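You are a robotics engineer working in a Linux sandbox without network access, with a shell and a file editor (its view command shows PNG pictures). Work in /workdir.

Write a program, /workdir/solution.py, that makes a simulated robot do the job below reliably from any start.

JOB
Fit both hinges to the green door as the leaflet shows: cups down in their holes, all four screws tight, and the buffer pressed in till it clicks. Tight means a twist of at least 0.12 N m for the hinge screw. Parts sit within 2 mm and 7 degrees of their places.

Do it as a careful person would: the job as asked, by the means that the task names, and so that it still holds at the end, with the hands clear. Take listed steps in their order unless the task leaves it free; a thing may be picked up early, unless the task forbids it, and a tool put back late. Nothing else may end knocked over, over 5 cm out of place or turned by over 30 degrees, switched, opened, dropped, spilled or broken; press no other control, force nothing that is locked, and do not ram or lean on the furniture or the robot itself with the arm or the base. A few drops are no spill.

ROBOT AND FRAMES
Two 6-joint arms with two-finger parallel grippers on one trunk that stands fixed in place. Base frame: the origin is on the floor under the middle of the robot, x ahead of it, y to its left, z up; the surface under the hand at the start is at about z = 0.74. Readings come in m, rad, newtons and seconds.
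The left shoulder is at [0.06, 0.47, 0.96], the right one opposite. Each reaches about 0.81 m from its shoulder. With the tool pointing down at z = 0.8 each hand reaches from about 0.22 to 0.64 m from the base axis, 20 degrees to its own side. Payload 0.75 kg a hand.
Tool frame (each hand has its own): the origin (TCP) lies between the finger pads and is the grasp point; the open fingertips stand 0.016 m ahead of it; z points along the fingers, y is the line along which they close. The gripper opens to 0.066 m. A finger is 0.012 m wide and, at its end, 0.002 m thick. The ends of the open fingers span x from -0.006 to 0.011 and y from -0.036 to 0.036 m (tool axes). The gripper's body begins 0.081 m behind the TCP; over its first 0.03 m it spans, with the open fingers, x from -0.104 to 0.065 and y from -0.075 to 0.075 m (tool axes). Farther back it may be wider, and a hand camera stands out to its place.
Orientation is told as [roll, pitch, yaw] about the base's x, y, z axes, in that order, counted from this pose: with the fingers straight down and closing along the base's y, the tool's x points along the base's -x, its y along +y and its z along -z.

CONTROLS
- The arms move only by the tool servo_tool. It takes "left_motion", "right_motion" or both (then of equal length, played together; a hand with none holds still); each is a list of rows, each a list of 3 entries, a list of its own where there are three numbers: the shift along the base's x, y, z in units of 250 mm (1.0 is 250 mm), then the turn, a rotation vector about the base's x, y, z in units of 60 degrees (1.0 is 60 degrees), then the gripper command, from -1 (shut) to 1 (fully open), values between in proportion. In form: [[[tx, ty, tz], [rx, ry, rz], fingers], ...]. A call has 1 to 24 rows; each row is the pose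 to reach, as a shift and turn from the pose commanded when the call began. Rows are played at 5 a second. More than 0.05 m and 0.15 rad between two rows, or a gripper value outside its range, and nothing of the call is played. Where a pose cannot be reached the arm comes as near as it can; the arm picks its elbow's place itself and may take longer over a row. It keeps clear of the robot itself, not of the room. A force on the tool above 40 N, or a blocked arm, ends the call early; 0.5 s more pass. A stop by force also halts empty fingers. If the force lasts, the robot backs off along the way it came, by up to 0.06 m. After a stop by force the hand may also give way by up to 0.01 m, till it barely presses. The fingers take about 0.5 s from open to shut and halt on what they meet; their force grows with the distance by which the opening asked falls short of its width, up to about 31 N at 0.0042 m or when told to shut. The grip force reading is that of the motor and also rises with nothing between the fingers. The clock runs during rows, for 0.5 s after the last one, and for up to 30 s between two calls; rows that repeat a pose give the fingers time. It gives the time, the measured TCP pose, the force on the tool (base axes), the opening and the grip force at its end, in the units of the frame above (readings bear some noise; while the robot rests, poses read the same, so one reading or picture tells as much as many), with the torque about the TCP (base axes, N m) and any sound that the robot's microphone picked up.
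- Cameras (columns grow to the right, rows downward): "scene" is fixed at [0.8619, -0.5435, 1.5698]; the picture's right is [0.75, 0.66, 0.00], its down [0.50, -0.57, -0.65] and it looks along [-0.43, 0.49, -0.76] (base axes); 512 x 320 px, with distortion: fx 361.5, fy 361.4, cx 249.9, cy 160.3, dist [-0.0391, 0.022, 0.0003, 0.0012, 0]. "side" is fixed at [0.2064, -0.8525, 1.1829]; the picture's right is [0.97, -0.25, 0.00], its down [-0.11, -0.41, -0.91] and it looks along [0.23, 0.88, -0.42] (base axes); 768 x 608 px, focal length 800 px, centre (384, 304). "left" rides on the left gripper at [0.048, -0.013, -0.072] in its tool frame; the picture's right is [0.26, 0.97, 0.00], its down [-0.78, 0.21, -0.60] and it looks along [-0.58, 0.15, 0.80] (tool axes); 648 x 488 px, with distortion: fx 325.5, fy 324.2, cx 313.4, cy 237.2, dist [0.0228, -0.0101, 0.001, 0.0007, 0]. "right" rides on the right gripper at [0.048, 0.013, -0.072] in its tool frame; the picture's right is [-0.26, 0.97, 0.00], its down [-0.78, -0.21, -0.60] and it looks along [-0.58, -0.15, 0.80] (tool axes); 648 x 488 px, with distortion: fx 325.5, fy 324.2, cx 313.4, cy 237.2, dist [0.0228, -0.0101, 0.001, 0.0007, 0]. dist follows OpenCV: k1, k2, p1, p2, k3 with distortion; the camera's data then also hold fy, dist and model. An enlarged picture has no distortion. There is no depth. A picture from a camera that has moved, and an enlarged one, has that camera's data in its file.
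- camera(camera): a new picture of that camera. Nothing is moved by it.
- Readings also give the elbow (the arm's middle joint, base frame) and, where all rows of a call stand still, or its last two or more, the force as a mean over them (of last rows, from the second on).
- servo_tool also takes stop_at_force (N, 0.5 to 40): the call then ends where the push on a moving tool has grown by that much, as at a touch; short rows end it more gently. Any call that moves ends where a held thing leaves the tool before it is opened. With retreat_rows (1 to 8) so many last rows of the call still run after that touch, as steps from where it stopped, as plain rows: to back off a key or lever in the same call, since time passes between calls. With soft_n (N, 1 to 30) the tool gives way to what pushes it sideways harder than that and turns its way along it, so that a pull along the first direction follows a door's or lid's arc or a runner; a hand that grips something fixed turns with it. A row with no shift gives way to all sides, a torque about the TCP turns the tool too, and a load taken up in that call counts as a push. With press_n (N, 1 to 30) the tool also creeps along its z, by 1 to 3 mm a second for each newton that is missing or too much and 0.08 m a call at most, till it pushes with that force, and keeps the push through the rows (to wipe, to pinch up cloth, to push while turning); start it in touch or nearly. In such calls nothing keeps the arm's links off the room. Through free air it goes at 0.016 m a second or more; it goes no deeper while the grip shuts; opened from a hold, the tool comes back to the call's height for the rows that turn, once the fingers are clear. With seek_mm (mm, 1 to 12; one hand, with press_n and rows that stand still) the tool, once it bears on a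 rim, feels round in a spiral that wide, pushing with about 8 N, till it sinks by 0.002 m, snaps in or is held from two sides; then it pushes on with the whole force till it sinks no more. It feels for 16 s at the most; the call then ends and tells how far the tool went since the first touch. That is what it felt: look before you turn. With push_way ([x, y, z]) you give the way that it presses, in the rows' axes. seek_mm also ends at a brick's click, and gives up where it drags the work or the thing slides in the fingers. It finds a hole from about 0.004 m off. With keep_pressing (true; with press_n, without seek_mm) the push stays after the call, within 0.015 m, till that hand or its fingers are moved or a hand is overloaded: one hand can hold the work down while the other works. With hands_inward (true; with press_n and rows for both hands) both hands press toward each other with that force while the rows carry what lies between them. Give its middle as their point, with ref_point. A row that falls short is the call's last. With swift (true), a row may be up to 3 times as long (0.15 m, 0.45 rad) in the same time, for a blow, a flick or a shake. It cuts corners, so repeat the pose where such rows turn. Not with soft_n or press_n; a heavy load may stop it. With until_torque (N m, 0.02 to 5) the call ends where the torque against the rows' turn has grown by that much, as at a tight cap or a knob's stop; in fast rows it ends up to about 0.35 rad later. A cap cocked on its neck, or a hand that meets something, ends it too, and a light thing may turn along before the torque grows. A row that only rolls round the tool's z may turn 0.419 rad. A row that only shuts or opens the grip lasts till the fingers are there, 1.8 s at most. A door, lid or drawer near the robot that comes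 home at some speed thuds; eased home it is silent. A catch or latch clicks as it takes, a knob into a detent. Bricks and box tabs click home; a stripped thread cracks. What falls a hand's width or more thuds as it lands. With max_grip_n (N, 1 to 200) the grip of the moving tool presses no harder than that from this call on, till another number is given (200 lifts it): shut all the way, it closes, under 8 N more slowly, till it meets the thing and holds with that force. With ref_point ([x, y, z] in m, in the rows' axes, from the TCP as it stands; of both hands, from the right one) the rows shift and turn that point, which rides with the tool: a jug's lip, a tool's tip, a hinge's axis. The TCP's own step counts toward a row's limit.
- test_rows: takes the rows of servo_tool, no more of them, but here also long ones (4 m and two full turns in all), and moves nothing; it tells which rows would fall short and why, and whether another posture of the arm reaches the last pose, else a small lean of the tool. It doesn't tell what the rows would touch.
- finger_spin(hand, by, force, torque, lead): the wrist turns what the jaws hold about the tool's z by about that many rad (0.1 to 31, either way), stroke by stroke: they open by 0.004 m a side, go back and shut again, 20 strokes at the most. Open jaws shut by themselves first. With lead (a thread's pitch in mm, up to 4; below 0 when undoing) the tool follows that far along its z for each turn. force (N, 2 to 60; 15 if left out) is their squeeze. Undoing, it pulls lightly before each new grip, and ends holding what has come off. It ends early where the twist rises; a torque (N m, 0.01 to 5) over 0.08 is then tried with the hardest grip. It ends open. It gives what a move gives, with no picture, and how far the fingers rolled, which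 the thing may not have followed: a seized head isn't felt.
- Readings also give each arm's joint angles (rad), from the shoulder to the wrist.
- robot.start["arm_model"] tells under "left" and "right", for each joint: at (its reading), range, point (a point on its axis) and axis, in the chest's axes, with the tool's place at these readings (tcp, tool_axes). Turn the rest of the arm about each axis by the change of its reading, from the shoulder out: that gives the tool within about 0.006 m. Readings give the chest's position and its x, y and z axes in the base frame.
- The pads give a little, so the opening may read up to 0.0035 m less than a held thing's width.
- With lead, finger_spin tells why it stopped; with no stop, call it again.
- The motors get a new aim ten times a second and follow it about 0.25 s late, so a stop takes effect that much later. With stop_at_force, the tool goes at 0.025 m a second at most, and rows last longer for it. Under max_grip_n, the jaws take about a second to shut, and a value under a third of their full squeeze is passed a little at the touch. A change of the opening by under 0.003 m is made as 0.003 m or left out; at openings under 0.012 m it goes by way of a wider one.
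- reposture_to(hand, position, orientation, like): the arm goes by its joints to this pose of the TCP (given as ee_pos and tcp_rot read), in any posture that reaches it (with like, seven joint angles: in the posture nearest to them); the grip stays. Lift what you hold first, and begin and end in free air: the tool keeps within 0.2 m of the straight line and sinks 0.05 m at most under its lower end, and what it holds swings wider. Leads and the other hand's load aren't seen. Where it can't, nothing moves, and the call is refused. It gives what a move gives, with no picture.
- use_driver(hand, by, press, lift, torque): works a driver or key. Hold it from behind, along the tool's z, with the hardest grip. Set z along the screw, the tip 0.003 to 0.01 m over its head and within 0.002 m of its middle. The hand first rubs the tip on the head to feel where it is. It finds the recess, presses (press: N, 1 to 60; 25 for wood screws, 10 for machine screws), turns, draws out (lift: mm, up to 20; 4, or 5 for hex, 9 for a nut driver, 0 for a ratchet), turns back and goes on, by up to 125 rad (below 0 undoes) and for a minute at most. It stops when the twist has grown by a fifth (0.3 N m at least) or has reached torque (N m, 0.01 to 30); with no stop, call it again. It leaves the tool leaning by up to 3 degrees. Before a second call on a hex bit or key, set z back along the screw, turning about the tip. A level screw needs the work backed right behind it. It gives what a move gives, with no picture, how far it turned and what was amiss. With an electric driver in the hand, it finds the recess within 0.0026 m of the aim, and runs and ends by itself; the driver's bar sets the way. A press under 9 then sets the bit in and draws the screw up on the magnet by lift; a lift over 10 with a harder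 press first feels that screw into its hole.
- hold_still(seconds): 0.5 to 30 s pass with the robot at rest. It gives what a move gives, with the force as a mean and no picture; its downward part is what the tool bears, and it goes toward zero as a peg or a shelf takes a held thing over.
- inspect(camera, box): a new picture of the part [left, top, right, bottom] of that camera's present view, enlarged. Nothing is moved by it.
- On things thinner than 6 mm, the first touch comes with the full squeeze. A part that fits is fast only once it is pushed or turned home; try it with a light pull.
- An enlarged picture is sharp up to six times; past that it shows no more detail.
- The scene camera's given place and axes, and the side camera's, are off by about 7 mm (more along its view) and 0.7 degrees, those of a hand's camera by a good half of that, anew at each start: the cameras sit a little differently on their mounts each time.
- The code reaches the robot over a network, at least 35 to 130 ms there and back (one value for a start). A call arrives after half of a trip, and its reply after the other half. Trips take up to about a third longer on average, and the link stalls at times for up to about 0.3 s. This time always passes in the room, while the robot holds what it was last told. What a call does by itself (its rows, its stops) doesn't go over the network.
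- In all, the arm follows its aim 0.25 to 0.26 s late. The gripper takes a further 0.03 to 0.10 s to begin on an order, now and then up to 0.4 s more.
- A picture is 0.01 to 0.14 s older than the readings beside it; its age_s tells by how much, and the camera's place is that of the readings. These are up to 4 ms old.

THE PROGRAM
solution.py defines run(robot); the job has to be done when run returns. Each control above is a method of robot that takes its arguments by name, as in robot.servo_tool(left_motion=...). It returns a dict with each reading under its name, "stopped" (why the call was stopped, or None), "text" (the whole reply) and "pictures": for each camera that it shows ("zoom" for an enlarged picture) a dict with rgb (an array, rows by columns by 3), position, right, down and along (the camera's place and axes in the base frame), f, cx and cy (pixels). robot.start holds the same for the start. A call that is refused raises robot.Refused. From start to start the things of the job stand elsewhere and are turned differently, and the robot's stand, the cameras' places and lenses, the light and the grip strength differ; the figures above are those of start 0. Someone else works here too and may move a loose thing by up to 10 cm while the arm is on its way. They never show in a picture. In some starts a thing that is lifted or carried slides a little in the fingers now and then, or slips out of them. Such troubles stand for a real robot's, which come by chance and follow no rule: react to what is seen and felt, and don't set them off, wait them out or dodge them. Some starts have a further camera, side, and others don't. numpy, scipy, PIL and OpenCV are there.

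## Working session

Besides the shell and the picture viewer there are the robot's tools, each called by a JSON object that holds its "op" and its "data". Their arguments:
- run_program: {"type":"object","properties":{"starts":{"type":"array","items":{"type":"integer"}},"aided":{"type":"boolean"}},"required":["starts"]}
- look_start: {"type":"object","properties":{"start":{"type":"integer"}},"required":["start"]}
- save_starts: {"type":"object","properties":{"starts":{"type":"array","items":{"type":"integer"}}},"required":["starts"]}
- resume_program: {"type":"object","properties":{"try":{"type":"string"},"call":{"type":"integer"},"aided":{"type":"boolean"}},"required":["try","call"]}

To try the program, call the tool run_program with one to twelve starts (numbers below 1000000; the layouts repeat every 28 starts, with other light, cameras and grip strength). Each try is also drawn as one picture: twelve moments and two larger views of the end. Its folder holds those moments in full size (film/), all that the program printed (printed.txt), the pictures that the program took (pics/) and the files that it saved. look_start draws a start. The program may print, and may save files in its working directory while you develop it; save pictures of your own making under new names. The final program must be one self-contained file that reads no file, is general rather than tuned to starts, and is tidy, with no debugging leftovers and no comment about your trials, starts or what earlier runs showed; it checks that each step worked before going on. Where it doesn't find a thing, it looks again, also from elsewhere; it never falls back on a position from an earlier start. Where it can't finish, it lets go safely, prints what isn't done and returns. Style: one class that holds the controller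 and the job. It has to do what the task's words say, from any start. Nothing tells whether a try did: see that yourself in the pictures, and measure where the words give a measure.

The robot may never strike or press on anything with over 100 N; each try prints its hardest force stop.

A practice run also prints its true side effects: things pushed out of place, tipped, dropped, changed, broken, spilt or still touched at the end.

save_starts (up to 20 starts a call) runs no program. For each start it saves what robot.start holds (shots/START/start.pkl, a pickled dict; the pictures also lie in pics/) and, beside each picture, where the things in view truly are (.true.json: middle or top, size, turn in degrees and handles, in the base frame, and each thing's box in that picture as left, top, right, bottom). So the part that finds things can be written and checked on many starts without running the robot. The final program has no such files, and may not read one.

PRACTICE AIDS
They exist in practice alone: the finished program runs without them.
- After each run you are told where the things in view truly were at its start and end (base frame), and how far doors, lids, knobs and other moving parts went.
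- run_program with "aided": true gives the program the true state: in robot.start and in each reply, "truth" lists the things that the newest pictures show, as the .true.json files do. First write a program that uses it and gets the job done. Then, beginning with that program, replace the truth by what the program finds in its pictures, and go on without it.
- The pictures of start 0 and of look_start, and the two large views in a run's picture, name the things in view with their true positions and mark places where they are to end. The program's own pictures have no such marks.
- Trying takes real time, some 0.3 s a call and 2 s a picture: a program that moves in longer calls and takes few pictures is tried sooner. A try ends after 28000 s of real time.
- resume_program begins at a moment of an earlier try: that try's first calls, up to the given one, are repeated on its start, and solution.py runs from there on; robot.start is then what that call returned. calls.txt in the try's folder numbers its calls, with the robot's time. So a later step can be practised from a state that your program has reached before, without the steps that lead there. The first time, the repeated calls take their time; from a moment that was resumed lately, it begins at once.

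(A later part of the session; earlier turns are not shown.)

```bash
cd /workdir; cat src/g_job.py
```

```text
    # ---- the door

    def touch(self, places, opening, extra=0.0):
        """Bring empty fingertips close over the best of some places; returns the arm, the pose and the tool's point."""
        ways = touches(opening)
        tools = np.array([[[shift(place + up * UP) @ way.tool for up in (0.002, 0.03)] for way in ways] for place in places])
        boxes = self.obstacles(self.door, *(thing for thing in self.things if thing.kind is BUFFER and thing.seat is not None))
        joints, cost = map(np.array, zip(*(self.postures(arm, tools, hand_balls(opening), boxes) for arm in self.arms)))
        cost += np.reshape(extra, (-1, 1)) + [way.cost for way in ways]
        a, p, w = np.unravel_index(cost.argmin(), cost.shape)
        if not np.isfinite(cost[a, p, w]):
            raise RuntimeError("no fingertip reaches the place to be pressed")
        self.travel(self.arms[a], joints[a, p, w, 1], opening)
        return self.arms[a], shift(places[p]) @ ways[w].tool, ways[w].point

    def in_the_way(self, way):
        """The things on the table that the door would meet if it were shifted so."""
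        pose, half = DOOR.boxes[0]
        return [thing for thing in self.things if not self.on_door(carry(thing.pose, thing.kind.middle)) and any(
            box_distance(carry(thing.pose, thing.kind.points[::5]), shift(way * part) @ self.door.pose @ pose, half).min() < 0.008
            for part in (0.5, 1))]

    def slide_door(self, way):
        """Shift the door by pressing on it ahead of its middle and drawing it along."""
        self.prepare(self.door)
        for thing in self.in_the_way(way):
            if thing.kind in (HINGE, SCREW, BUFFER):
                self.clear_away(thing)
        target = self.door.pose[:3, 3] + way * min(1, 0.04 / norm(way))
        way, start = target - self.door.pose[:3, 3], self.door.pose[:3, 3].copy()
        spots = [(ahead, aside) for ahead in (0.03, 0.05, 0.07) for aside in (-0.04, -0.02, 0, 0.02, 0.04)]
        places = [start + (way * ahead + np.cross(UP, way) * aside) / norm(way) for ahead, aside in spots]
        arm, goal, point = self.touch(places, 0.04, [40 * abs(aside) - 5 * ahead for ahead, aside in spots])
        self.line(arm, shift(0, 0, 0.003) @ goal)
        self.push(arm, goal, point, 30)
        self.door.lost = True
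        self.push(arm, shift(way * (1 + 0.006 / norm(way))) @ goal, point, 30)
        self.push(arm, self.tool(arm), point, 0)
        self.rise(arm, 0.04)
        self.move_door(shift(way) @ self.door.pose)
        self.find_door()
        self.drawn += self.door.pose[:3, 3] - start
        if norm(self.door.pose[:3, 3] - start) < 0.3 * norm(way):
            raise RuntimeError("the door does not slide")

    def clear_away(self, thing):
        """Take a small part off the table and lay it on the door."""
        for _ in range(6):
            self.prepare(thing)
            self.take(thing, self.prospects(thing, [self.door.pose], thing.kind.lift)[2] * 0)
            if self.holder(thing):
                return self.set_aside(self.holder(thing))
        raise RuntimeError(f"a {thing.kind.name} stays in the door's way")

    def draw_door_near(self):
        """Shift the door, as little as will do, until both cups are within easy reach."""
        ways = [np.array([x, y, 0]) for x in np.arange(-0.055, 0.001, 0.005) for y in np.arange(-0.1, 0.101, 0.005)]
        cost = [8 * max(overreach(shift(way) @ self.door.pose), 0) + norm(way) for way in ways]
        ways = sorted(zip(cost, ways), key=lambda pair: pair[0])[:60]
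        self.slide_door(min(ways, key=lambda pair: pair[0] + sum(
            0.004 if thing.kind in (SCREW, BUFFER) else 0.04 for thing in self.in_the_way(pair[1])))[1])

    # ---- hinges

    def seated(self, hinge, cup):
        """Look at a hinge from above; returns whether its cup is down in the hole, and how far it is turned."""
        place = carry(self.door.pose, cup[:3, 3])
        arm = self.look_from_above(place + 0.01 * UP, (20, 10, 30, 40, 50), but=hinge)
        picture = self.picture(arm, place + 0.015 * UP, 0.13)
        fit = track(picture, HINGE, self.door.pose @ cup, [0.03, 0.03, 0.06, 0.003, 0.003, 0.003], (5, 4, 3, 2, 1, 0.6),
                    others=[(DOOR, self.door.pose @ shift(0, 0, -0.002))])
        rim = Record(planes=[ConvexHull(carry(shift(-0.005, 0, 0), lathe((36, -2), (36, 4)))).equations])
        self.door.lost = not self.fit_door(picture, place, 1.0, [(HINGE, fit.pose), (rim, fit.pose)])
        error = untwist(inv(self.door.pose @ cup) @ fit.pose)
        hinge.score, hinge.error = fit.score, error
        hinge.lost = fit.score < HINGE.least or norm(error[:2]) > 0.04 or norm(error[3:5]) > 0.006 or abs(error[5]) > 0.003
        if not hinge.lost:
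            self.move_door(shift(*(fit.pose - self.door.pose @ cup)[:2, 3], 0) @ self.door.pose)
            hinge.pose = self.door.pose @ cup @ rz(error[2])
        return not (hinge.lost or self.door.lost), error[2]

    def fit_hinge(self, cup):
        """Put a hinge's cup down into its hole, the arm toward the door's edge."""
        hinge = self.next_part(HINGE, cup)
        arm, pose = self.bring(hinge, lambda: [self.door.pose @ cup], HINGE.lift)
        self.sight_door(arm, pose[:3, 3], CUP_RADIUS)
        goal, point = self.door.pose @ cup @ inv(arm.grip.hold), carry(arm.grip.hold, [0, 0, -CUP_DEPTH])
        self.line(arm, shift(0, 0, HINGE.lift) @ goal)
        self.settle(arm, shift(0, 0, CUP_DEPTH + 0.005) @ goal, point)
        for aside in search(0.0025, 0.005):
            miss = self.dab(arm, shift(aside + CUP_DEPTH * UP) @ goal, point, deep=0.007)
            if miss[2] < -0.004:
                self.push(arm, shift((aside + miss) * [1, 1, 0]) @ goal, point, 8)
                break
        else:
            self.rise(arm, HINGE.lift)
            self.set_aside(arm)
            raise RuntimeError("the cup does not find its hole")
        self.let_go(arm)
        down, turned = self.seated(hinge, cup)
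        if not down or abs(turned) > 1.6 * DEG:
            raise RuntimeError("the hinge does not sit right")
        hinge.seat = inv(self.door.pose) @ hinge.pose

    # ---- screws and buffer

    def tip_over(self, arm, hole):
        """Where the held thing's tip is from a hole, by one picture of both."""
        place = carry(self.door.pose, hole[:3, 3])
        picture = self.picture(arm, place + 0.008 * UP, 0.07)
        self.check_hold(arm, picture)
        self.door.lost = not (self.fit_door(picture, place, 0.5) or self.fit_door(picture, place, 1.5))
        return (picture.tool @ arm.grip.hold - self.door.pose @ hole)[:3, 3]

    def stand(self, kind, hole):
        """Stand a screw or the buffer upright in the mouth of its hole."""
        thing = self.next_part(kind, hole)
        arm, pose = self.bring(thing, lambda: rolled(self.door.pose @ hole), kind.lift)
        seat = inv(self.door.pose) @ pose
        self.sight_door(arm, pose[:3, 3], 0.012)
        try:
            entered = self.feel_for_mouth(arm, hole, seat)
        finally:
            if not arm.held:
                thing.seat = hole
        if not entered:
            self.rise(arm, kind.lift)
            self.set_aside(arm)
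            raise RuntimeError(f"the {kind.name} does not find its hole")
        self.let_go(arm)
        thing.seat = hole
        thing.lost = not self.stands(arm, thing)

    def feel_for_mouth(self, arm, hole, seat):
        """Dab the held thing's tip at a hole; returns whether it is seen to have entered."""
        kind, aligned, heights = arm.held.kind, None, []
        if kind is SCREW:
            hinge = self.part_in(min(CUPS, key=lambda cup: norm(cup - hole)))
            seat = shift(0.6 * min((carry(hinge.seat, eye) - hole[:3, 3] for eye in EYES), key=norm)) @ seat

        def goal(aside):
            return shift(aside) @ self.door.pose @ seat @ inv(arm.grip.hold), arm.grip.hold[:3, 3]

        for aside in search(0.001, 0.002):
            pivoted = 0 if aligned is None else np.arccos(min(aligned @ arm.grip.hold[:3, 2], 1))
            if self.door.lost:
                raise RuntimeError("the hole is not where it was")
            if pivoted > 20 * DEG:
                break
            if aligned is None or pivoted > 5 * DEG:
                self.line(arm, goal(0.012 * UP)[0])
                self.settle(arm, *goal(0.007 * UP))
                self.tip_over(arm, hole)
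                aligned = arm.grip.hold[:3, 2]
            self.dab(arm, *goal(aside), deep=0.0015)
            tip = self.tip_over(arm, hole)
            if tip[2] + 0.6 * norm(tip[:2]) > kind.mouth and norm(tip[:2]) < 0.0014:
                self.bear_down(arm, *goal(tip * [1, 1, 0]), 6)
                tip = self.tip_over(arm, hole)
            heights.append(tip[2])
            if tip[2] + 0.6 * norm(tip[:2]) < kind.mouth or (
                    tip[2] < np.median(heights[:-1] or heights) - 0.0019 and norm(tip[:2]) < 0.003):
                return True
        return False

    def stands(self, arm, thing):
        """See whether a screw or the buffer is upright in its hole, and take note of its pose."""
        kind, place = thing.kind, (self.door.pose @ thing.seat)[:3, 3]
        picture = self.picture(arm, place + 0.006 * UP, 0.07)
        self.fit_door(picture, place)
        mouth = self.door.pose @ thing.seat
        others = [(DOOR, self.door.pose)] + [(other.kind, other.pose) for other in self.things if other.kind is HINGE]
        guesses = [mouth @ shift(0, 0, depth) for depth in (0, -0.004, -0.008, -0.011)]
        if kind is BUFFER:                                # it hides its hole, so it is the door's best mark there
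            guesses = sweep(picture, kind, guesses[2:3], 0.008) + guesses
        for guess in guesses:
            fit = track(picture, kind, guess, [0.08, 0.08, 0.001, 0.0008, 0.0008, 0.002], (2.5, 1.5, 1, 0.6), guess, others)
            thing.score, thing.error = fit.score, untwist(inv(mouth) @ fit.pose)
            aside = (fit.pose - mouth)[:3, 3] * [1, 1, 0]
            if fit.score > kind.least and fit.pose[2, 2] > 0.96 and norm(aside) < (0.008 if kind is BUFFER else 0.0025):
                self.move_door(shift(aside) @ self.door.pose)
                thing.pose, thing.lost = fit.pose, False
                return True
        return False

    def look_again(self, thing):
        """Find out whether a screw or the buffer is still in its hole, and how deep."""
        self.prepare(self.door)
        place = (self.door.pose @ thing.seat)[:3, 3]
        for chance in (0, 2):
            arm = self.look_from_above(place + 0.008 * UP, (50, 40, 60), chance=chance, but=thing)
            if self.stands(arm, thing):
                return
        thing.seat = None

    def aim_bit(self, arm, screw):
        """See the driver's bit and the screw's head in one picture."""
        picture = self.picture(arm, carry(screw.pose, RECESS), 0.06)
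        driver = picture.tool @ arm.grip.hold
        fit = track(picture, BIT, driver, [0.006, 0.008, 0.005, 0.0005, 0.0003, 0.0005], (2, 1.3, 0.8, 0.5),
                    picture.tool @ shift(arm.grip.point))
        self.driver.score = fit.score
        if fit.score > 0.4:
            arm.grip.hold = inv(picture.tool) @ fit.pose
        fit = max((track(picture, SCREW, pose, [0.04, 0.04, 0.001, 0.003, 0.003, 0.0003], (2.5, 1.5, 1, 0.6),
                         shift(carry(pose, RECESS)), [(DRIVER, picture.tool @ arm.grip.hold)])
                   for pose in [screw.pose] + sweep(picture, SCREW, [screw.pose], 0.012)), key=lambda fit: fit.score)
        screw.score = fit.score
        if fit.score < 0.4:
            return False
        self.move_door(shift(*(fit.pose - screw.pose)[:2, 3], 0) @ self.door.pose)
        screw.pose = fit.pose
        return True

    def drive(self, hole):
        """Run a standing screw in with the electric driver until it is tight."""
        screw = self.part_in(hole)
        arm, pose = self.bring(self.driver, lambda: rolled(shift(carry(screw.pose, RECESS) - 0.006 * UP)), DRAW)

        def goal(height):
            return shift(carry(screw.pose, RECESS) + height * UP) @ rz(heading(pose)) @ inv(arm.grip.hold), arm.grip.hold[:3, 3]

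        self.line(arm, goal(0.025)[0])
        for height in (0.018, 0.009):
            self.settle(arm, *goal(height), tries=2)
            if not self.aim_bit(arm, screw) and height > 0.01:
                screw.lost = self.door.lost = True
                raise RuntimeError("the screw is not seen under the bit")
        for _ in range(4):
            miss = self.dab(arm, *goal(0), deep=0.003)
            if miss[2] < 0.0013 and norm(miss[:2]) < 0.002:
                break
        bottom, still = (self.door.pose @ hole)[2, 3] + TIGHT + RECESS[2], 0
        self.heard.discard("click")
        for force in np.minimum(np.arange(14, 70, 4), 30):
            still = (still + 1) * (self.bear_down(arm, *goal(0), force) < 0.0004)
            if "click" in self.heard or force == 30 and still >= 3:
                break
        left = carry(self.tool(arm), arm.grip.hold[:3, 3])[2] - bottom
        self.bear_down(arm, *goal(0), 0)
        self.rise(arm, DRAW)
        screw.left = left
        screw.pose = self.door.pose @ hole @ shift(0, 0, TIGHT + max(left, 0))
        screw.fast = "click" in self.heard and left < 0.002
        if not screw.fast:
            raise RuntimeError("the screw has not gone down")

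    def press_buffer(self):
        """Press the standing buffer home with the shut fingertips."""
        buffer = self.part_in(BUFFER_HOLE)
        self.prepare(buffer)
        arm, goal, point = self.touch([carry(buffer.pose, BUFFER_TOP)], 0)
        self.settle(arm, shift(0, 0, 0.006) @ goal, point)
        self.dab(arm, goal, point, deep=0.002)
        with suppress(RuntimeError):                      # the hardest push may end in a stop by force
            for force in range(12, 73, 5):
                if "snap" not in self.heard:
                    self.bear_down(arm, goal, point, force)
        buffer.left = carry(self.tool(arm), point)[2] - self.door.pose[2, 3] - HOME - BUFFER_TOP[2]
        self.bear_down(arm, goal, point, 0)
        self.rise(arm, 0.03)
        buffer.fast = "snap" in self.heard
        buffer.lost = not buffer.fast
        if not buffer.fast:
            raise RuntimeError("the buffer has not clicked in")

    # ---- the driver's block

    def stow_driver(self):
        """Put the driver back into its block."""
        arm, pose = self.bring(self.driver, lambda: rolled(self.block.pose, both_ways(0, 6, 12, 18)), DRAW)
        mouth, seat = carry(self.block.pose, [0, 0, 0.064]), inv(self.block.pose) @ pose
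        picture = self.picture(arm, mouth, 0.12)
        fit = track(picture, BLOCK_ALONE, self.block.pose, [1e-4, 1e-4, 0.03, 0.004, 0.004, 0.0006], (8, 5, 3, 1.5, 0.8),
                    shift(mouth), [(DRIVER, picture.tool @ arm.grip.hold)])
        self.block.score = fit.score
        if fit.count > 15:
            self.block.pose = fit.pose
        goal, point = self.block.pose @ seat @ inv(arm.grip.hold), arm.grip.hold[:3, 3]
        self.settle(arm, shift(0, 0, 0.071) @ goal, point, tries=2)
        for aside in search(0.003, 0.006):
            miss = self.dab(arm, shift(aside + 0.064 * UP) @ goal, point, deep=0.008)
            if miss[2] < -0.005:
                break
        else:
            self.rise(arm, 0.02)
            raise RuntimeError("the bit does not find the hole in the block")
        self.line(arm, shift(aside + 0.004 * UP) @ goal, 0.008)
        self.push(arm, shift(aside) @ goal, point, 4)
        self.let_go(arm)
        self.look_at(arm, self.driver)
        self.driver.fast = self.driver.pose[2, 2] > 0.98 and norm((self.driver.pose - self.block.pose)[:3, 3]) < 0.012

    # ---- the whole job

    def next_part(self, kind, seat):
        """The loose part of a kind that is to go to a seat: the one in hand, or else the nearest easy one."""
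        place = (self.door.pose @ seat)[:3, 3]
        return min((thing for thing in self.things if thing.kind is kind and thing.seat is None),
                   key=lambda thing: norm(thing.pose[:3, 3] - place) + 0.1 * thing.misses - 9 * bool(self.holder(thing)))

    def part_in(self, seat):
        return next((thing for thing in self.things if thing.seat is not None and norm((thing.seat - seat)[:2, 3]) < 0.005), None)

    def pending(self):
        """What is still to be done, in order: each a description, a method and its arguments."""
        if not self.surveyed:
            return [("find the parts and the tools", self.survey)]
        looks = [("find the door", self.find_door)] * self.door.lost
        looks += [(f"see whether a {thing.kind.name} is in its hole", self.look_again, thing)
                  for thing in self.things if thing.lost and thing.seat is not None]
        work = [(f"fit hinge {i + 1}", self.fit_hinge, cup) for i, cup in enumerate(CUPS) if not self.part_in(cup)]
        screws = [self.part_in(pilot) for pilot in PILOTS]
        work += [(f"set screw {i + 1}", self.stand, SCREW, PILOTS[i]) for i in (2, 3, 0, 1) if not screws[i]]
        work += [(f"tighten screw {i + 1}", self.drive, PILOTS[i]) for i in range(4) if not (screws[i] and screws[i].fast)]
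        if work and overreach(self.door.pose) > 0.016:
            work.insert(0, ("draw the door within reach", self.draw_door_near))
        if not self.driver.fast:
            work.append(("put the driver back", self.stow_driver))
        buffer = self.part_in(BUFFER_HOLE)
        if not buffer:
            work.append(("set the buffer", self.stand, BUFFER, BUFFER_HOLE))
        if not (buffer and buffer.fast):
            work.append(("press the buffer in", self.press_buffer))
        if norm(self.drawn) > 0.04:
            work.append(("shift the door back", self.slide_door, self.drawn * (0.02 / norm(self.drawn) - 1)))
        return looks + work

    def attempt(self, method, *arguments):
        """Try a step; if it fails, say why and get the hands clear."""
        try:
            method(*arguments)
        except RuntimeError as trouble:
            self.report(trouble)
            for arm in self.arms:
                if not arm.parked:
                    with suppress(RuntimeError):
                        self.rise(arm, DRAW if arm.held is self.driver else 0.03)

    def report(self, trouble):
        print(trouble)

    def run(self):
        tries = Counter()
        while (steps := self.pending()) and tries[steps[0][0]] < TRIES:
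            tries[steps[0][0]] += 1
            self.attempt(*steps[0][1:])
        if self.surveyed and not self.driver.fast:
            self.attempt(self.stow_driver)
        for arm in self.arms:
            if arm.held:
                self.attempt(self.set_aside, arm)
            self.attempt(self.park, arm)
        for description, *_ in self.pending():
            print("not done:", description)


def run(robot):
    Fitter(robot).run()
```

```bash
cd /workdir; cat src/d_motion.py src/f_handle.py
```

```text
# ----------------------------------------------------------------------------------- the job

class Fitter:
    """Drives the two arms and does the job.  A step that fails raises RuntimeError."""

    def __init__(self, robot):
        self.robot, self.readings = robot, dict(robot.start)
        self.rng = np.random.default_rng(0)
        self.table = self.door = self.driver = self.block = self.unseen = None
        self.things, self.drawn = [], np.zeros(3)
        self.surveyed, self.heard = False, set()
        self.arms = [Record(name=name, side=side, bias=np.zeros(6), mount=np.eye(4), trim=np.zeros(6),
                            opening=OPEN, held=None, grip=None, parked=False, jolted=False, views=[], tint=None,
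                            lens=robot.start["pictures"][name]) for name, side in SIDES.items()]
        for arm in self.arms:
            arm.command = forward(arm.side, self.motor_aim(arm, self.joints(arm)))

    # ---- readings

    def call(self, control, **arguments):
        try:
            reply = getattr(self.robot, control)(**arguments)
        except self.robot.Refused as refusal:
            raise RuntimeError(f"{control} was refused: {refusal}") from refusal
        self.readings.update(reply)
        self.heard |= {sound for sound in ("click", "snap") if sound in reply["text"].partition("heard:")[2]}
        return reply

    def read_pose(self, arm):
        pose = shift(self.readings[arm.name + "_ee_pos"])
        pose[:3, :3] = Rotation.from_euler("xyz", self.readings[arm.name + "_tcp_rot"]).as_matrix()
        return pose @ DOWN

    def joints(self, arm):
        """True joint angles; the pose reading refines the coarser angle readings."""
        joints = np.delete(self.readings[arm.name + "_joint angles"], 2)
        weights = np.repeat([1e4, 2e3], 3)
        jac = jacobian(arm.side, joints) * weights[:, None]
        error = offset(forward(arm.side, joints), self.read_pose(arm)) * weights
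        return joints + np.linalg.solve(jac.T @ jac + np.eye(6) / 0.002 ** 2, jac.T @ error) + arm.bias

    def tool(self, arm):
        return forward(arm.side, self.joints(arm))

    def width(self, arm):
        return self.readings[arm.name + "_width"]

    # ---- moving

    def weight(self, arm, joints):
        return gravity(arm.side, joints, arm.held.kind.mass if arm.held else 0)

    def motor_aim(self, arm, joints):
        """What to ask of the soft joints so that they come to rest at these true angles."""
        return joints - arm.bias - GIVE * self.weight(arm, joints) + arm.trim

    def play(self, arm, aims):
        """Send motor aims, one a row, with rows put in where a step would be too long; returns whether all ran."""
        last, poses = nearest(arm.side, arm.command, self.joints(arm) - arm.bias), []
        for aim in aims:
            step = offset(forward(arm.side, last), forward(arm.side, aim))
            count = int(max(norm(step[:3]) / 0.04, norm(step[3:]) / 0.12)) + 1
            poses.extend(forward(arm.side, np.linspace(last, aim, count + 1)[1:]))
            last = aim
        return all(self.servo(arm, poses[first:first + 24]) for first in range(0, len(poses), 24))

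    def servo(self, arm, poses):
        """Command some poses and watch over the load; returns whether the arm could take them all."""
        steps = [offset(arm.command, pose) for pose in poses]
        rows = [[(s[:3] / 0.25).tolist(), (s[3:] / (60 * DEG)).tolist(), 2 * arm.opening / OPEN - 1] for s in steps]
        reply = self.call("servo_tool", **{arm.name + "_motion": rows})
        stopped, short = reply["stopped"], "out of reach" in reply["text"]
        arm.command, arm.jolted = poses[-1], arm.jolted or short or bool(stopped)
        if stopped:
            arm.command = self.read_pose(arm)
        elif short:
            arm.command = forward(arm.side, self.motor_aim(arm, self.joints(arm)))
        if arm.held and (self.width(arm) < 0.4 * arm.grip.width or "left the tool" in (stopped or "")):
            thing, arm.held = arm.held, None
            pose = self.tool(arm) @ arm.grip.hold
            thing.pose, thing.lost = shift(0, 0, -self.gap(thing.kind, pose)) @ pose, True
            raise RuntimeError(f"the {thing.kind.name} left the fingers")
        if stopped:
            raise RuntimeError(f"the {arm.name} arm was stopped: {stopped}")
        return not short

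    def fingers(self, arm, opening, rows=4):
        if opening != arm.opening:
            arm.opening = opening
            self.servo(arm, [arm.command] * rows)

    def follow(self, arm, path):
        arm.parked = False
        return self.play(arm, [self.motor_aim(arm, joints) for joints in [*path, path[-1]]])

    def line(self, arm, goal, step=0.015):
        """Move the tool in a straight line."""
        path, start = [self.joints(arm)], self.tool(arm)
        way = offset(start, goal)
        count = int(max(norm(way[:3]) / step, norm(way[3:]) / 0.06)) + 1
        for part in np.arange(1, count + 1) / count:
            pose = shift(start[:3, 3] + way[:3] * part) @ turn(way[3:] * part) @ shift(-start[:3, 3]) @ start
            path.append(nearest(arm.side, pose, path[-1]))
        if abs(np.diff(path, axis=0)).max() > 0.5 or path[-1][2] < ELBOW_SET + 0.1 or not self.follow(arm, path[1:]):
            raise RuntimeError(f"a straight move is out of the {arm.name} arm's reach")

    def obstacles(self, *but):
        things = [thing for thing in [self.door, self.unseen, *self.things] if thing
                  and not any(thing is other for other in (*but, *(arm.held for arm in self.arms)))]
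        return [(thing.pose @ pose, half) for thing in things for pose, half in thing.kind.boxes]

    def balls(self, arm):
        if not arm.held:
            return hand_balls(arm.opening)
        load = carry(arm.grip.hold, arm.held.kind.hull)
        return np.vstack([hand_balls(arm.grip.width), np.c_[load, np.zeros(len(load))]])

    def travel(self, arm, goal, opening=OPEN):
        """Go to a posture by a free path, with the other arm out of the way; empty fingers end so far open."""
        for other in self.arms:
            if other is not arm and goal is not PARKED:
                self.park(other)
        if not arm.held and opening < arm.opening:
            self.fingers(arm, opening)
        balls, boxes, arm.trim = self.balls(arm), self.obstacles(), np.zeros(6)

        def room(joints):
            return clearance(arm.side, joints, balls, boxes)

        for _ in range(4):
            corners = route(self.joints(arm), goal, room, self.rng)
            if corners is None:
                raise RuntimeError(f"the {arm.name} arm finds no free way")
            self.follow(arm, paced(arm.side, corners, balls, room))
            arrived = abs(self.joints(arm) - goal).max() < 0.15
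            if arm.jolted:
                self.take_aim(arm, goal if arrived else self.joints(arm))
            if arrived:
                return self.fingers(arm, arm.opening if arm.held else opening)
        raise RuntimeError(f"the {arm.name} arm does not reach its posture")

    def take_aim(self, arm, joints):
        """Command the posture that the arm has outright, so that its commanded pose is known again."""
        aim = self.motor_aim(arm, joints)
        pose = forward(arm.side, aim)
        with suppress(RuntimeError):
            reply = self.call("reposture_to", hand=arm.name, position=pose[:3, 3].tolist(), like=np.insert(aim, 2, 0).tolist(),
                              orientation=Rotation.from_matrix((pose @ DOWN)[:3, :3]).as_euler("xyz").tolist())
            arm.jolted = bool(reply["stopped"])
            arm.command = self.read_pose(arm) if arm.jolted else pose

    def park(self, arm):
        if not arm.parked:
            self.travel(arm, PARKED)
            arm.parked = True

    def dab(self, arm, goal, point, way=-UP, deep=0.0, gain=0.6):
        """Draw back a little and come at a pose afresh, then aim deeper if told to.

        Every joint arrives from the same side each time, so that its friction repeats, and
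        the arm's trim learns from the miss.  Returns by how much the tool's point missed.
        """
        joints = nearest(arm.side, goal, self.joints(arm))
        weights = np.repeat([1, 0.05], 3)
        jac = jacobian(arm.side, joints, point) * weights[:, None]
        cure = np.linalg.solve(jac.T @ jac + 0.012 ** 2 * np.eye(6), jac.T) * weights
        ahead = cure[:, :3] @ way
        friction = MM * (np.array([5, 2, 2.5, 3, 3, 4]) + [0, 1.6, 1.6, 0, 0, 0] * abs(self.weight(arm, joints)))
        sense = np.where(ahead > -0.15, 1, -1)
        aim = self.motor_aim(arm, joints) + sense * friction
        clear = aim - (0.006 if deep else 0.004) * ahead - 2 * sense * friction * (abs(ahead) > 0.15)
        back = aim - (0.006 if deep else 0.004) * ahead - sense * (2 * friction + 0.003)
        depths = np.r_[-0.004, -0.002, np.linspace(0, deep, 1 + int(np.ceil(deep / 0.003)))]
        self.play(arm, ([clear, clear] if deep else []) + [back, back] + [aim + ahead * depth for depth in depths])
        error = offset(self.tool(arm), goal, point)
        miss = -error[:3]
        if deep:
            error[:3] -= way * (error[:3] @ way)
        arm.trim = arm.trim + gain * cure @ error
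        return miss

    def settle(self, arm, goal, point, way=-UP, tries=3):
        """Learn the arm's trim for a pose in free air; returns whether the arm gets there."""
        for gain in (1, 0.7, 0.5, 0.4)[:tries]:
            miss = norm(self.dab(arm, goal, point, way, gain=gain))
            if miss < 0.8 * MM:
                break
        return miss < 5 * MM

    def arrive(self, arm, goal, point, way, deep):
        """Dab at a pose until the point lands close to it; returns False if something is in the way."""
        blocked = 0
        for tried in range(6):
            miss = self.dab(arm, goal, point, way, deep)
            blocked = (blocked + 1) * (miss @ way < -4.5 * MM)
            if blocked > 1 or not blocked and norm(miss - (deep > 0) * way * (miss @ way)) < (1.2 + tried / 4) * MM:
                break
        return not blocked

    def push(self, arm, goal, point, force, rows=3):
        """Hold a pose while the joints' give presses the point down with about this force."""
        joints = nearest(arm.side, goal, self.joints(arm))
        aim = self.motor_aim(arm, joints) - GIVE * jacobian(arm.side, joints, point)[2] * force
        last = nearest(arm.side, arm.command, joints - arm.bias)
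        self.play(arm, [*np.linspace(last, aim, int(abs(aim - last).max() / 0.015) + 2)[1:]] + [aim] * rows)

    def bear_down(self, arm, goal, point, force, rows=3):
        """Push straight down in line with a pose, from the height that the point has; returns how far it sank."""
        before = carry(self.tool(arm), point)[2]
        self.push(arm, shift(0, 0, before - carry(goal, point)[2]) @ goal, point, force, rows)
        return before - carry(self.tool(arm), point)[2]

    def rise(self, arm, height):
        self.line(arm, shift(0, 0, height) @ self.tool(arm))

    def postures(self, arm, tools, balls, boxes, room=(0.003, 0.014)):
        """Best posture and its cost for each run of tool poses (last axis but two) in a stack."""
        joints, cost = inverse(arm.side, tools)
        cost = cost.mean(-1) / 2 + cost[..., 0] / 2
        cost[abs(joints - joints[..., :1, :]).max((-1, -2)) > 0.7] = np.inf
        usable = np.isfinite(cost)
        if usable.any() and boxes:
            space = np.hstack([clearance(arm.side, part, balls, boxes).min(-1)
                               for part in np.array_split(joints[usable], usable.sum() // 500 + 1)])
            cost[usable] += shortfall(space, room[1], room[0])
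        cost += 0.06 * abs(joints[..., 0, :] - self.joints(arm)).sum(-1) + 0.08 * abs(joints[..., 0, 3])
        return np.where((cost[0] <= cost[1])[..., None, None], *joints), cost.min(0)

    # ---- choosing grips

    def grip_costs(self, thing, poses, lift, boxes, least=0.003):
        """Postures and costs, by arm, pose and grip, for taking or leaving a thing at some poses."""
        kind = thing.kind
        tools = runs(kind, poses[:, None] @ np.array([grip.tool for grip in kind.grips]), lift)
        joints, cost = np.zeros((2, *tools.shape[:3], 6)), np.zeros((2, *tools.shape[:2]))
        for opening in {grip.opening for grip in kind.grips}:
            group = np.array([grip.opening == opening for grip in kind.grips])
            for a, arm in enumerate(self.arms):
                joints[a][:, group], cost[a][:, group] = self.postures(
                    arm, tools[:, group], hand_balls(opening), boxes, (least, 0.014))
        return joints, cost

    def free_places(self, thing):
        """Poses in which a thing can be laid on the door, and the risk of each."""
        kind = thing.kind
        places, risk = map(np.array, zip(*((self.door.pose @ resting(kind, rz(angle) @ kind.rests[k], x, y, 0), risk)
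                                           for x, y in SPOTS for angle in circle(16) for k, risk in kind.places.items())))
        hulls = spread(places, kind.hull)
        free = np.all([box_distance(hulls, *box).min(1) > 0.03 for box in self.obstacles(thing, self.door)], 0)
        return places[free], risk[free]

    def prospects(self, thing, targets, lift):
        """Places on the door to lay a thing down, and the cost still to come from each place and each grip."""
        kind, boxes = thing.kind, self.obstacles(thing)
        own = np.array([grip.cost for grip in kind.grips])
        direct = self.grip_costs(thing, np.array(targets), lift, boxes)[1].min(1)
        direct[:, [not grip.fine for grip in kind.grips]] = np.inf
        places, risk = self.free_places(thing)
        cost = self.grip_costs(thing, places, kind.lift, None)[1]
        balls = hand_balls(kind.grips[0].opening)
        for k, grip in enumerate(kind.grips):
            heights = (places @ grip.tool)[:, 2] @ np.c_[balls[:, :3], np.ones(len(balls))].T - balls[:, 3]
            cost[:, :, k] += shortfall(heights.min(1) + 0.004 - TABLE - BOARD, 0.014, 0.003)
        from_grip = direct
        for _ in range(3):
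            from_place = (cost + own + from_grip[:, None]).min((0, 2)) + risk + REGRIP
            from_grip = np.minimum(direct, (cost + from_place[:, None]).min(1))
        return places, from_place, from_grip + own

    def choose_grip(self, thing, from_grip):
        """The arm, the grip, the tool's pose and the drawn-back posture with which to take a thing.

        Grips like those that have failed cost more.  Where there is no other way, the fingers may graze something.
        """
        poses, extra = stances(thing)
        tools = poses[:, None] @ np.array([grip.tool for grip in thing.kind.grips])
        extra = extra[:, None] + sum(1.5 * np.exp(-2.5 * ((tools - tool)[..., :3, :3] ** 2).sum((2, 3))) for tool in thing.failed)
        for least in (0.003, 0.0, -0.003)[:1 + thing.misses]:
            joints, cost = self.grip_costs(thing, poses, self.lift(thing), self.obstacles(thing), least)
            cost = cost + from_grip[:, None] + extra
            a, p, g = np.unravel_index(cost.argmin(), cost.shape)
            if np.isfinite(cost[a, p, g]):
                return self.arms[a], thing.kind.grips[g], tools[p, g], joints[a, p, g, 1]
        thing.lost, thing.misses = True, thing.misses + 1
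        raise RuntimeError(f"no grip brings the {thing.kind.name} to its place")

    def choose_pose(self, arm, poses, lift, extra=0.0):
        """Cost, pose and lifted posture of the best of some poses for the held thing."""
        tools = runs(arm.held.kind, np.array(poses) @ inv(arm.grip.hold), lift)
        joints, cost = self.postures(arm, tools, hand_balls(arm.grip.opening), self.obstacles())
        best = np.argmin(cost + extra)
        return (cost + extra)[best], poses[best], joints[best, 2]

    def lift(self, thing):
        """How far a thing has to rise to come free."""
        return DRAW if thing.kind is DRIVER and thing.pose[2, 2] > 0.9 else thing.kind.lift

    # ---- taking and leaving things

    def holder(self, thing):
        return next((arm for arm in self.arms if arm.held is thing), None)

    def take(self, thing, from_grip):
        """Grip a thing and lift it; nothing is taken if the last look shows it elsewhere."""
        kind = thing.kind
        arm, grip, planned, joints = self.choose_grip(thing, from_grip)
        self.travel(arm, joints, grip.opening)
        if not self.look_at(arm, thing):
            thing.misses += 1
            return
        goal = min(stances(thing)[0] @ grip.tool, key=lambda tool: norm(offset(tool, planned)[3:]))
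        if norm(offset(goal, planned, grip.point) * np.repeat([1, 0.05], 3)) > 0.012:
            return
        way = goal[:3, 2] if kind.size > 0.05 else -UP
        short = shift(-way * (0.012 if kind.size < 0.05 else 0.02)) @ goal
        self.line(arm, short)
        thing.failed.append(goal)
        if self.settle(arm, short, grip.point, way, 2) and self.arrive(arm, goal, grip.point, way, 0.002 * (kind.size < 0.05)):
            self.fingers(arm, 0)
            for _ in range(3 * (kind is DRIVER)):         # a handle caught by its corners turns square in a few tries
                if self.width(arm) > grip.span + 0.0006:
                    self.fingers(arm, self.width(arm) + 0.008)
                    self.fingers(arm, 0)
        if arm.opening or abs(self.width(arm) - grip.span) > 0.35 * grip.span + 0.0015:
            thing.misses += 1
            self.fingers(arm, grip.opening)
            self.line(arm, shift(0, 0, 0.01) @ goal @ shift(0, 0, -kind.back))
            return
        slip = untwist(shift(-grip.point) @ inv(self.tool(arm)) @ goal @ shift(grip.point)) * [0, 1, 0, 1, 0, 1]
        arm.grip = Record(**vars(grip), width=self.width(arm), first_score=0,
                          hold=shift(grip.point) @ twist(slip) @ shift(-grip.point) @ inv(grip.tool))
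        arm.held, thing.seat, thing.fast, thing.failed = thing, None, False, []
        self.rise(arm, self.lift(thing))
        self.check_hold(arm)

    def check_hold(self, arm, picture=None):
        """See how the held thing sits in the fingers; returns whether that could be seen.

        In a picture of its own, a thing that fits much worse than at first is sought where it may have slid.
        """
        kind, grip, search_wide = arm.held.kind, arm.grip, picture is None
        picture = picture or self.picture(arm, carry(self.tool(arm) @ grip.hold, kind.middle), 1.3 * kind.size + 0.015)
        if kind.round:
            picture = Record(**{**vars(picture), "blinds": [], "cache": {}})
        pose, about = picture.tool @ grip.hold, picture.tool @ shift(grip.point)
        doubt = [0.1, 0.1, 0.1, 0.002, 0.0007, 0.001] if kind.round else [0.02, 0.05, 0.02, 0.002, 0.0005, 0.002]
        windows = np.array([4, 3, 2, 1.3, 0.8, 0.6]) * kind.reach
        fit = track(picture, kind, pose, doubt, windows, about)
        if fit.score < max(0.7 * grip.first_score, 0.5):
            guesses = [about @ shift(carry(ry(angle), [0.003 * kind.reach, 0, 0])) @ inv(about) @ pose for angle in circle(6)]
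            fit = max([fit] + [track(picture, kind, guess, doubt, windows, about) for guess in guesses], key=lambda fit: fit.score)
        if search_wide and fit.score < 0.7 * grip.first_score:
            down = about[:3, 1] * about[2, 1] - UP
            guesses = [shift(down * far) @ about @ ry(pivot * DEG) @ inv(about) @ pose
                       for far in np.linspace(-0.1, 0.45, 15) * kind.size for pivot in both_ways(0, 15, 30)[1:]]
            slid = max((track(picture, kind, guess, doubt, windows, about) for guess in guesses
                        if min(box_distance(about[:3, 3], guess @ at, half) for at, half in kind.boxes) < 0.005),
                       key=lambda fit: fit.score, default=fit)
            if slid.score > max(0.8 * grip.first_score, fit.score + 0.15):
                fit = slid
        arm.held.score = fit.score
        grip.first_score = grip.first_score or max(fit.score, 0.35)
        if fit.score > max(0.55 * grip.first_score, 0.3):
            grip.hold = inv(picture.tool) @ fit.pose
            return True
        return False

    def let_go(self, arm):
        """Ease the arm, open the fingers and draw the hand back."""
        thing = arm.held
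        self.push(arm, self.tool(arm), arm.grip.point, 0, rows=1)
        tool = self.tool(arm)
        thing.pose, arm.held = tool @ arm.grip.hold, None
        self.fingers(arm, arm.grip.opening)
        self.line(arm, shift(0, 0, 0.004) @ tool @ shift(0, 0, -thing.kind.back))

    def look_at(self, arm, thing):
        """See where a thing is that should be before the open hand; returns whether it was there."""
        middle = carry(thing.pose, thing.kind.middle)
        picture = self.picture(arm, middle, 1.3 * thing.kind.size + 0.02)
        if self.refine(picture, thing):
            return True
        thing.seat = None
        self.rise(arm, 0.03)
        self.find_again(thing)
        return False

    def set_down(self, arm, places, extra=0.0):
        """Lay the held thing down at the best of some places, let it go and see how it has come to rest."""
        thing = arm.held
        for _ in range(3):
            for drop in (0, 0.006, 0.014):
                cost, pose, joints = self.choose_pose(arm, shift(0, 0, drop) @ places, thing.kind.lift, extra)
                if np.isfinite(cost):
                    break
            else:
                raise RuntimeError(f"there is no room to lay the {thing.kind.name} down")
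            if self.carry_to(arm, joints):
                break
        goal, point = pose @ inv(arm.grip.hold), carry(arm.grip.hold, thing.kind.middle)
        self.line(arm, shift(0, 0, 0.008) @ goal)
        self.settle(arm, shift(0, 0, 0.008) @ goal, point, tries=1)
        self.dab(arm, goal, point, deep=0.003)
        self.let_go(arm)
        self.look_at(arm, thing)

    def set_aside(self, arm):
        """Lay the held thing down on the door wherever that is easy."""
        self.set_down(arm, *self.free_places(arm.held))

    def carry_to(self, arm, joints):
        """Carry the held thing to a posture; returns whether it still sits in the fingers much as it did."""
        before = arm.grip.hold
        self.travel(arm, joints)
        self.check_hold(arm)
        change = offset(before, arm.grip.hold)
        return norm(change[:3]) < 0.006 and norm(change[3:]) < 8 * DEG

    def bring(self, thing, targets, lift):
        """Carry a thing to just over one of some poses, laying it down and taking it anew as needed."""
        for _ in range(12):
            arm = self.holder(thing)
            if not arm:
                self.prepare(thing)
                self.take(thing, self.prospects(thing, targets(), lift)[2])
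                continue
            cost, pose, joints = self.choose_pose(arm, targets(), lift, 0 if arm.grip.fine else np.inf)
            if cost > REGRIP:
                places, from_place, _ = self.prospects(thing, targets(), lift)
                detour = self.choose_pose(arm, places, thing.kind.lift, from_place)[0]
                if detour <= cost:
                    self.set_down(arm, places, from_place if np.isfinite(detour) else 0)
                    continue
            if self.carry_to(arm, joints):
                return arm, pose
        raise RuntimeError(f"the {thing.kind.name} does not come into a grip that serves")

    def prepare(self, thing):
        """Empty the hands, and find a thing that has gone astray."""
        for arm in self.arms:
            if arm.held:
                self.set_aside(arm)
        if thing.lost:
            self.find_again(thing)

    def sight_door(self, arm, place, radius):
        """With a thing in hand, look at a place on the door, stepping aside if the hand hides it."""
        here = self.tool(arm)
        steps = np.array([[0, 0, 0]] + [carry(rz(angle), [far, 0, up]) for far in (0.03, 0.06, 0.09, 0.12)
                                        for up in (0, 0.02) for angle in circle(12)])
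        tools = np.array([[shift(step) @ here, here] for step in steps])
        joints, cost = self.postures(arm, tools, self.balls(arm), self.obstacles())
        screens = finger_solids(np.eye(4), arm.grip.width) + solids(arm.held.kind, arm.grip.hold)
        camera, ring = arm.mount @ CAMERA[arm.name], place + lathe((radius / MM, 0), sides=8)
        for i, tool in enumerate(tools[:, 0]):
            points = carry(inv(tool), ring)
            x, y, z = carry(inv(camera), points).T
            cost[i] += 10 * norm(steps[i]) + 4 * np.mean(hidden(points, camera[:3, 3], screens) | (abs(x) > 0.85 * z) | (abs(y) > 0.65 * z))
        if cost.argmin():
            self.travel(arm, joints[cost.argmin(), 0])
        picture = self.picture(arm, place, 0.05 + 3 * radius)
        if not (self.fit_door(picture, place) or self.fit_door(picture, place, 2.5)):
            self.door.lost = True
            raise RuntimeError("the door is not where it was")
```

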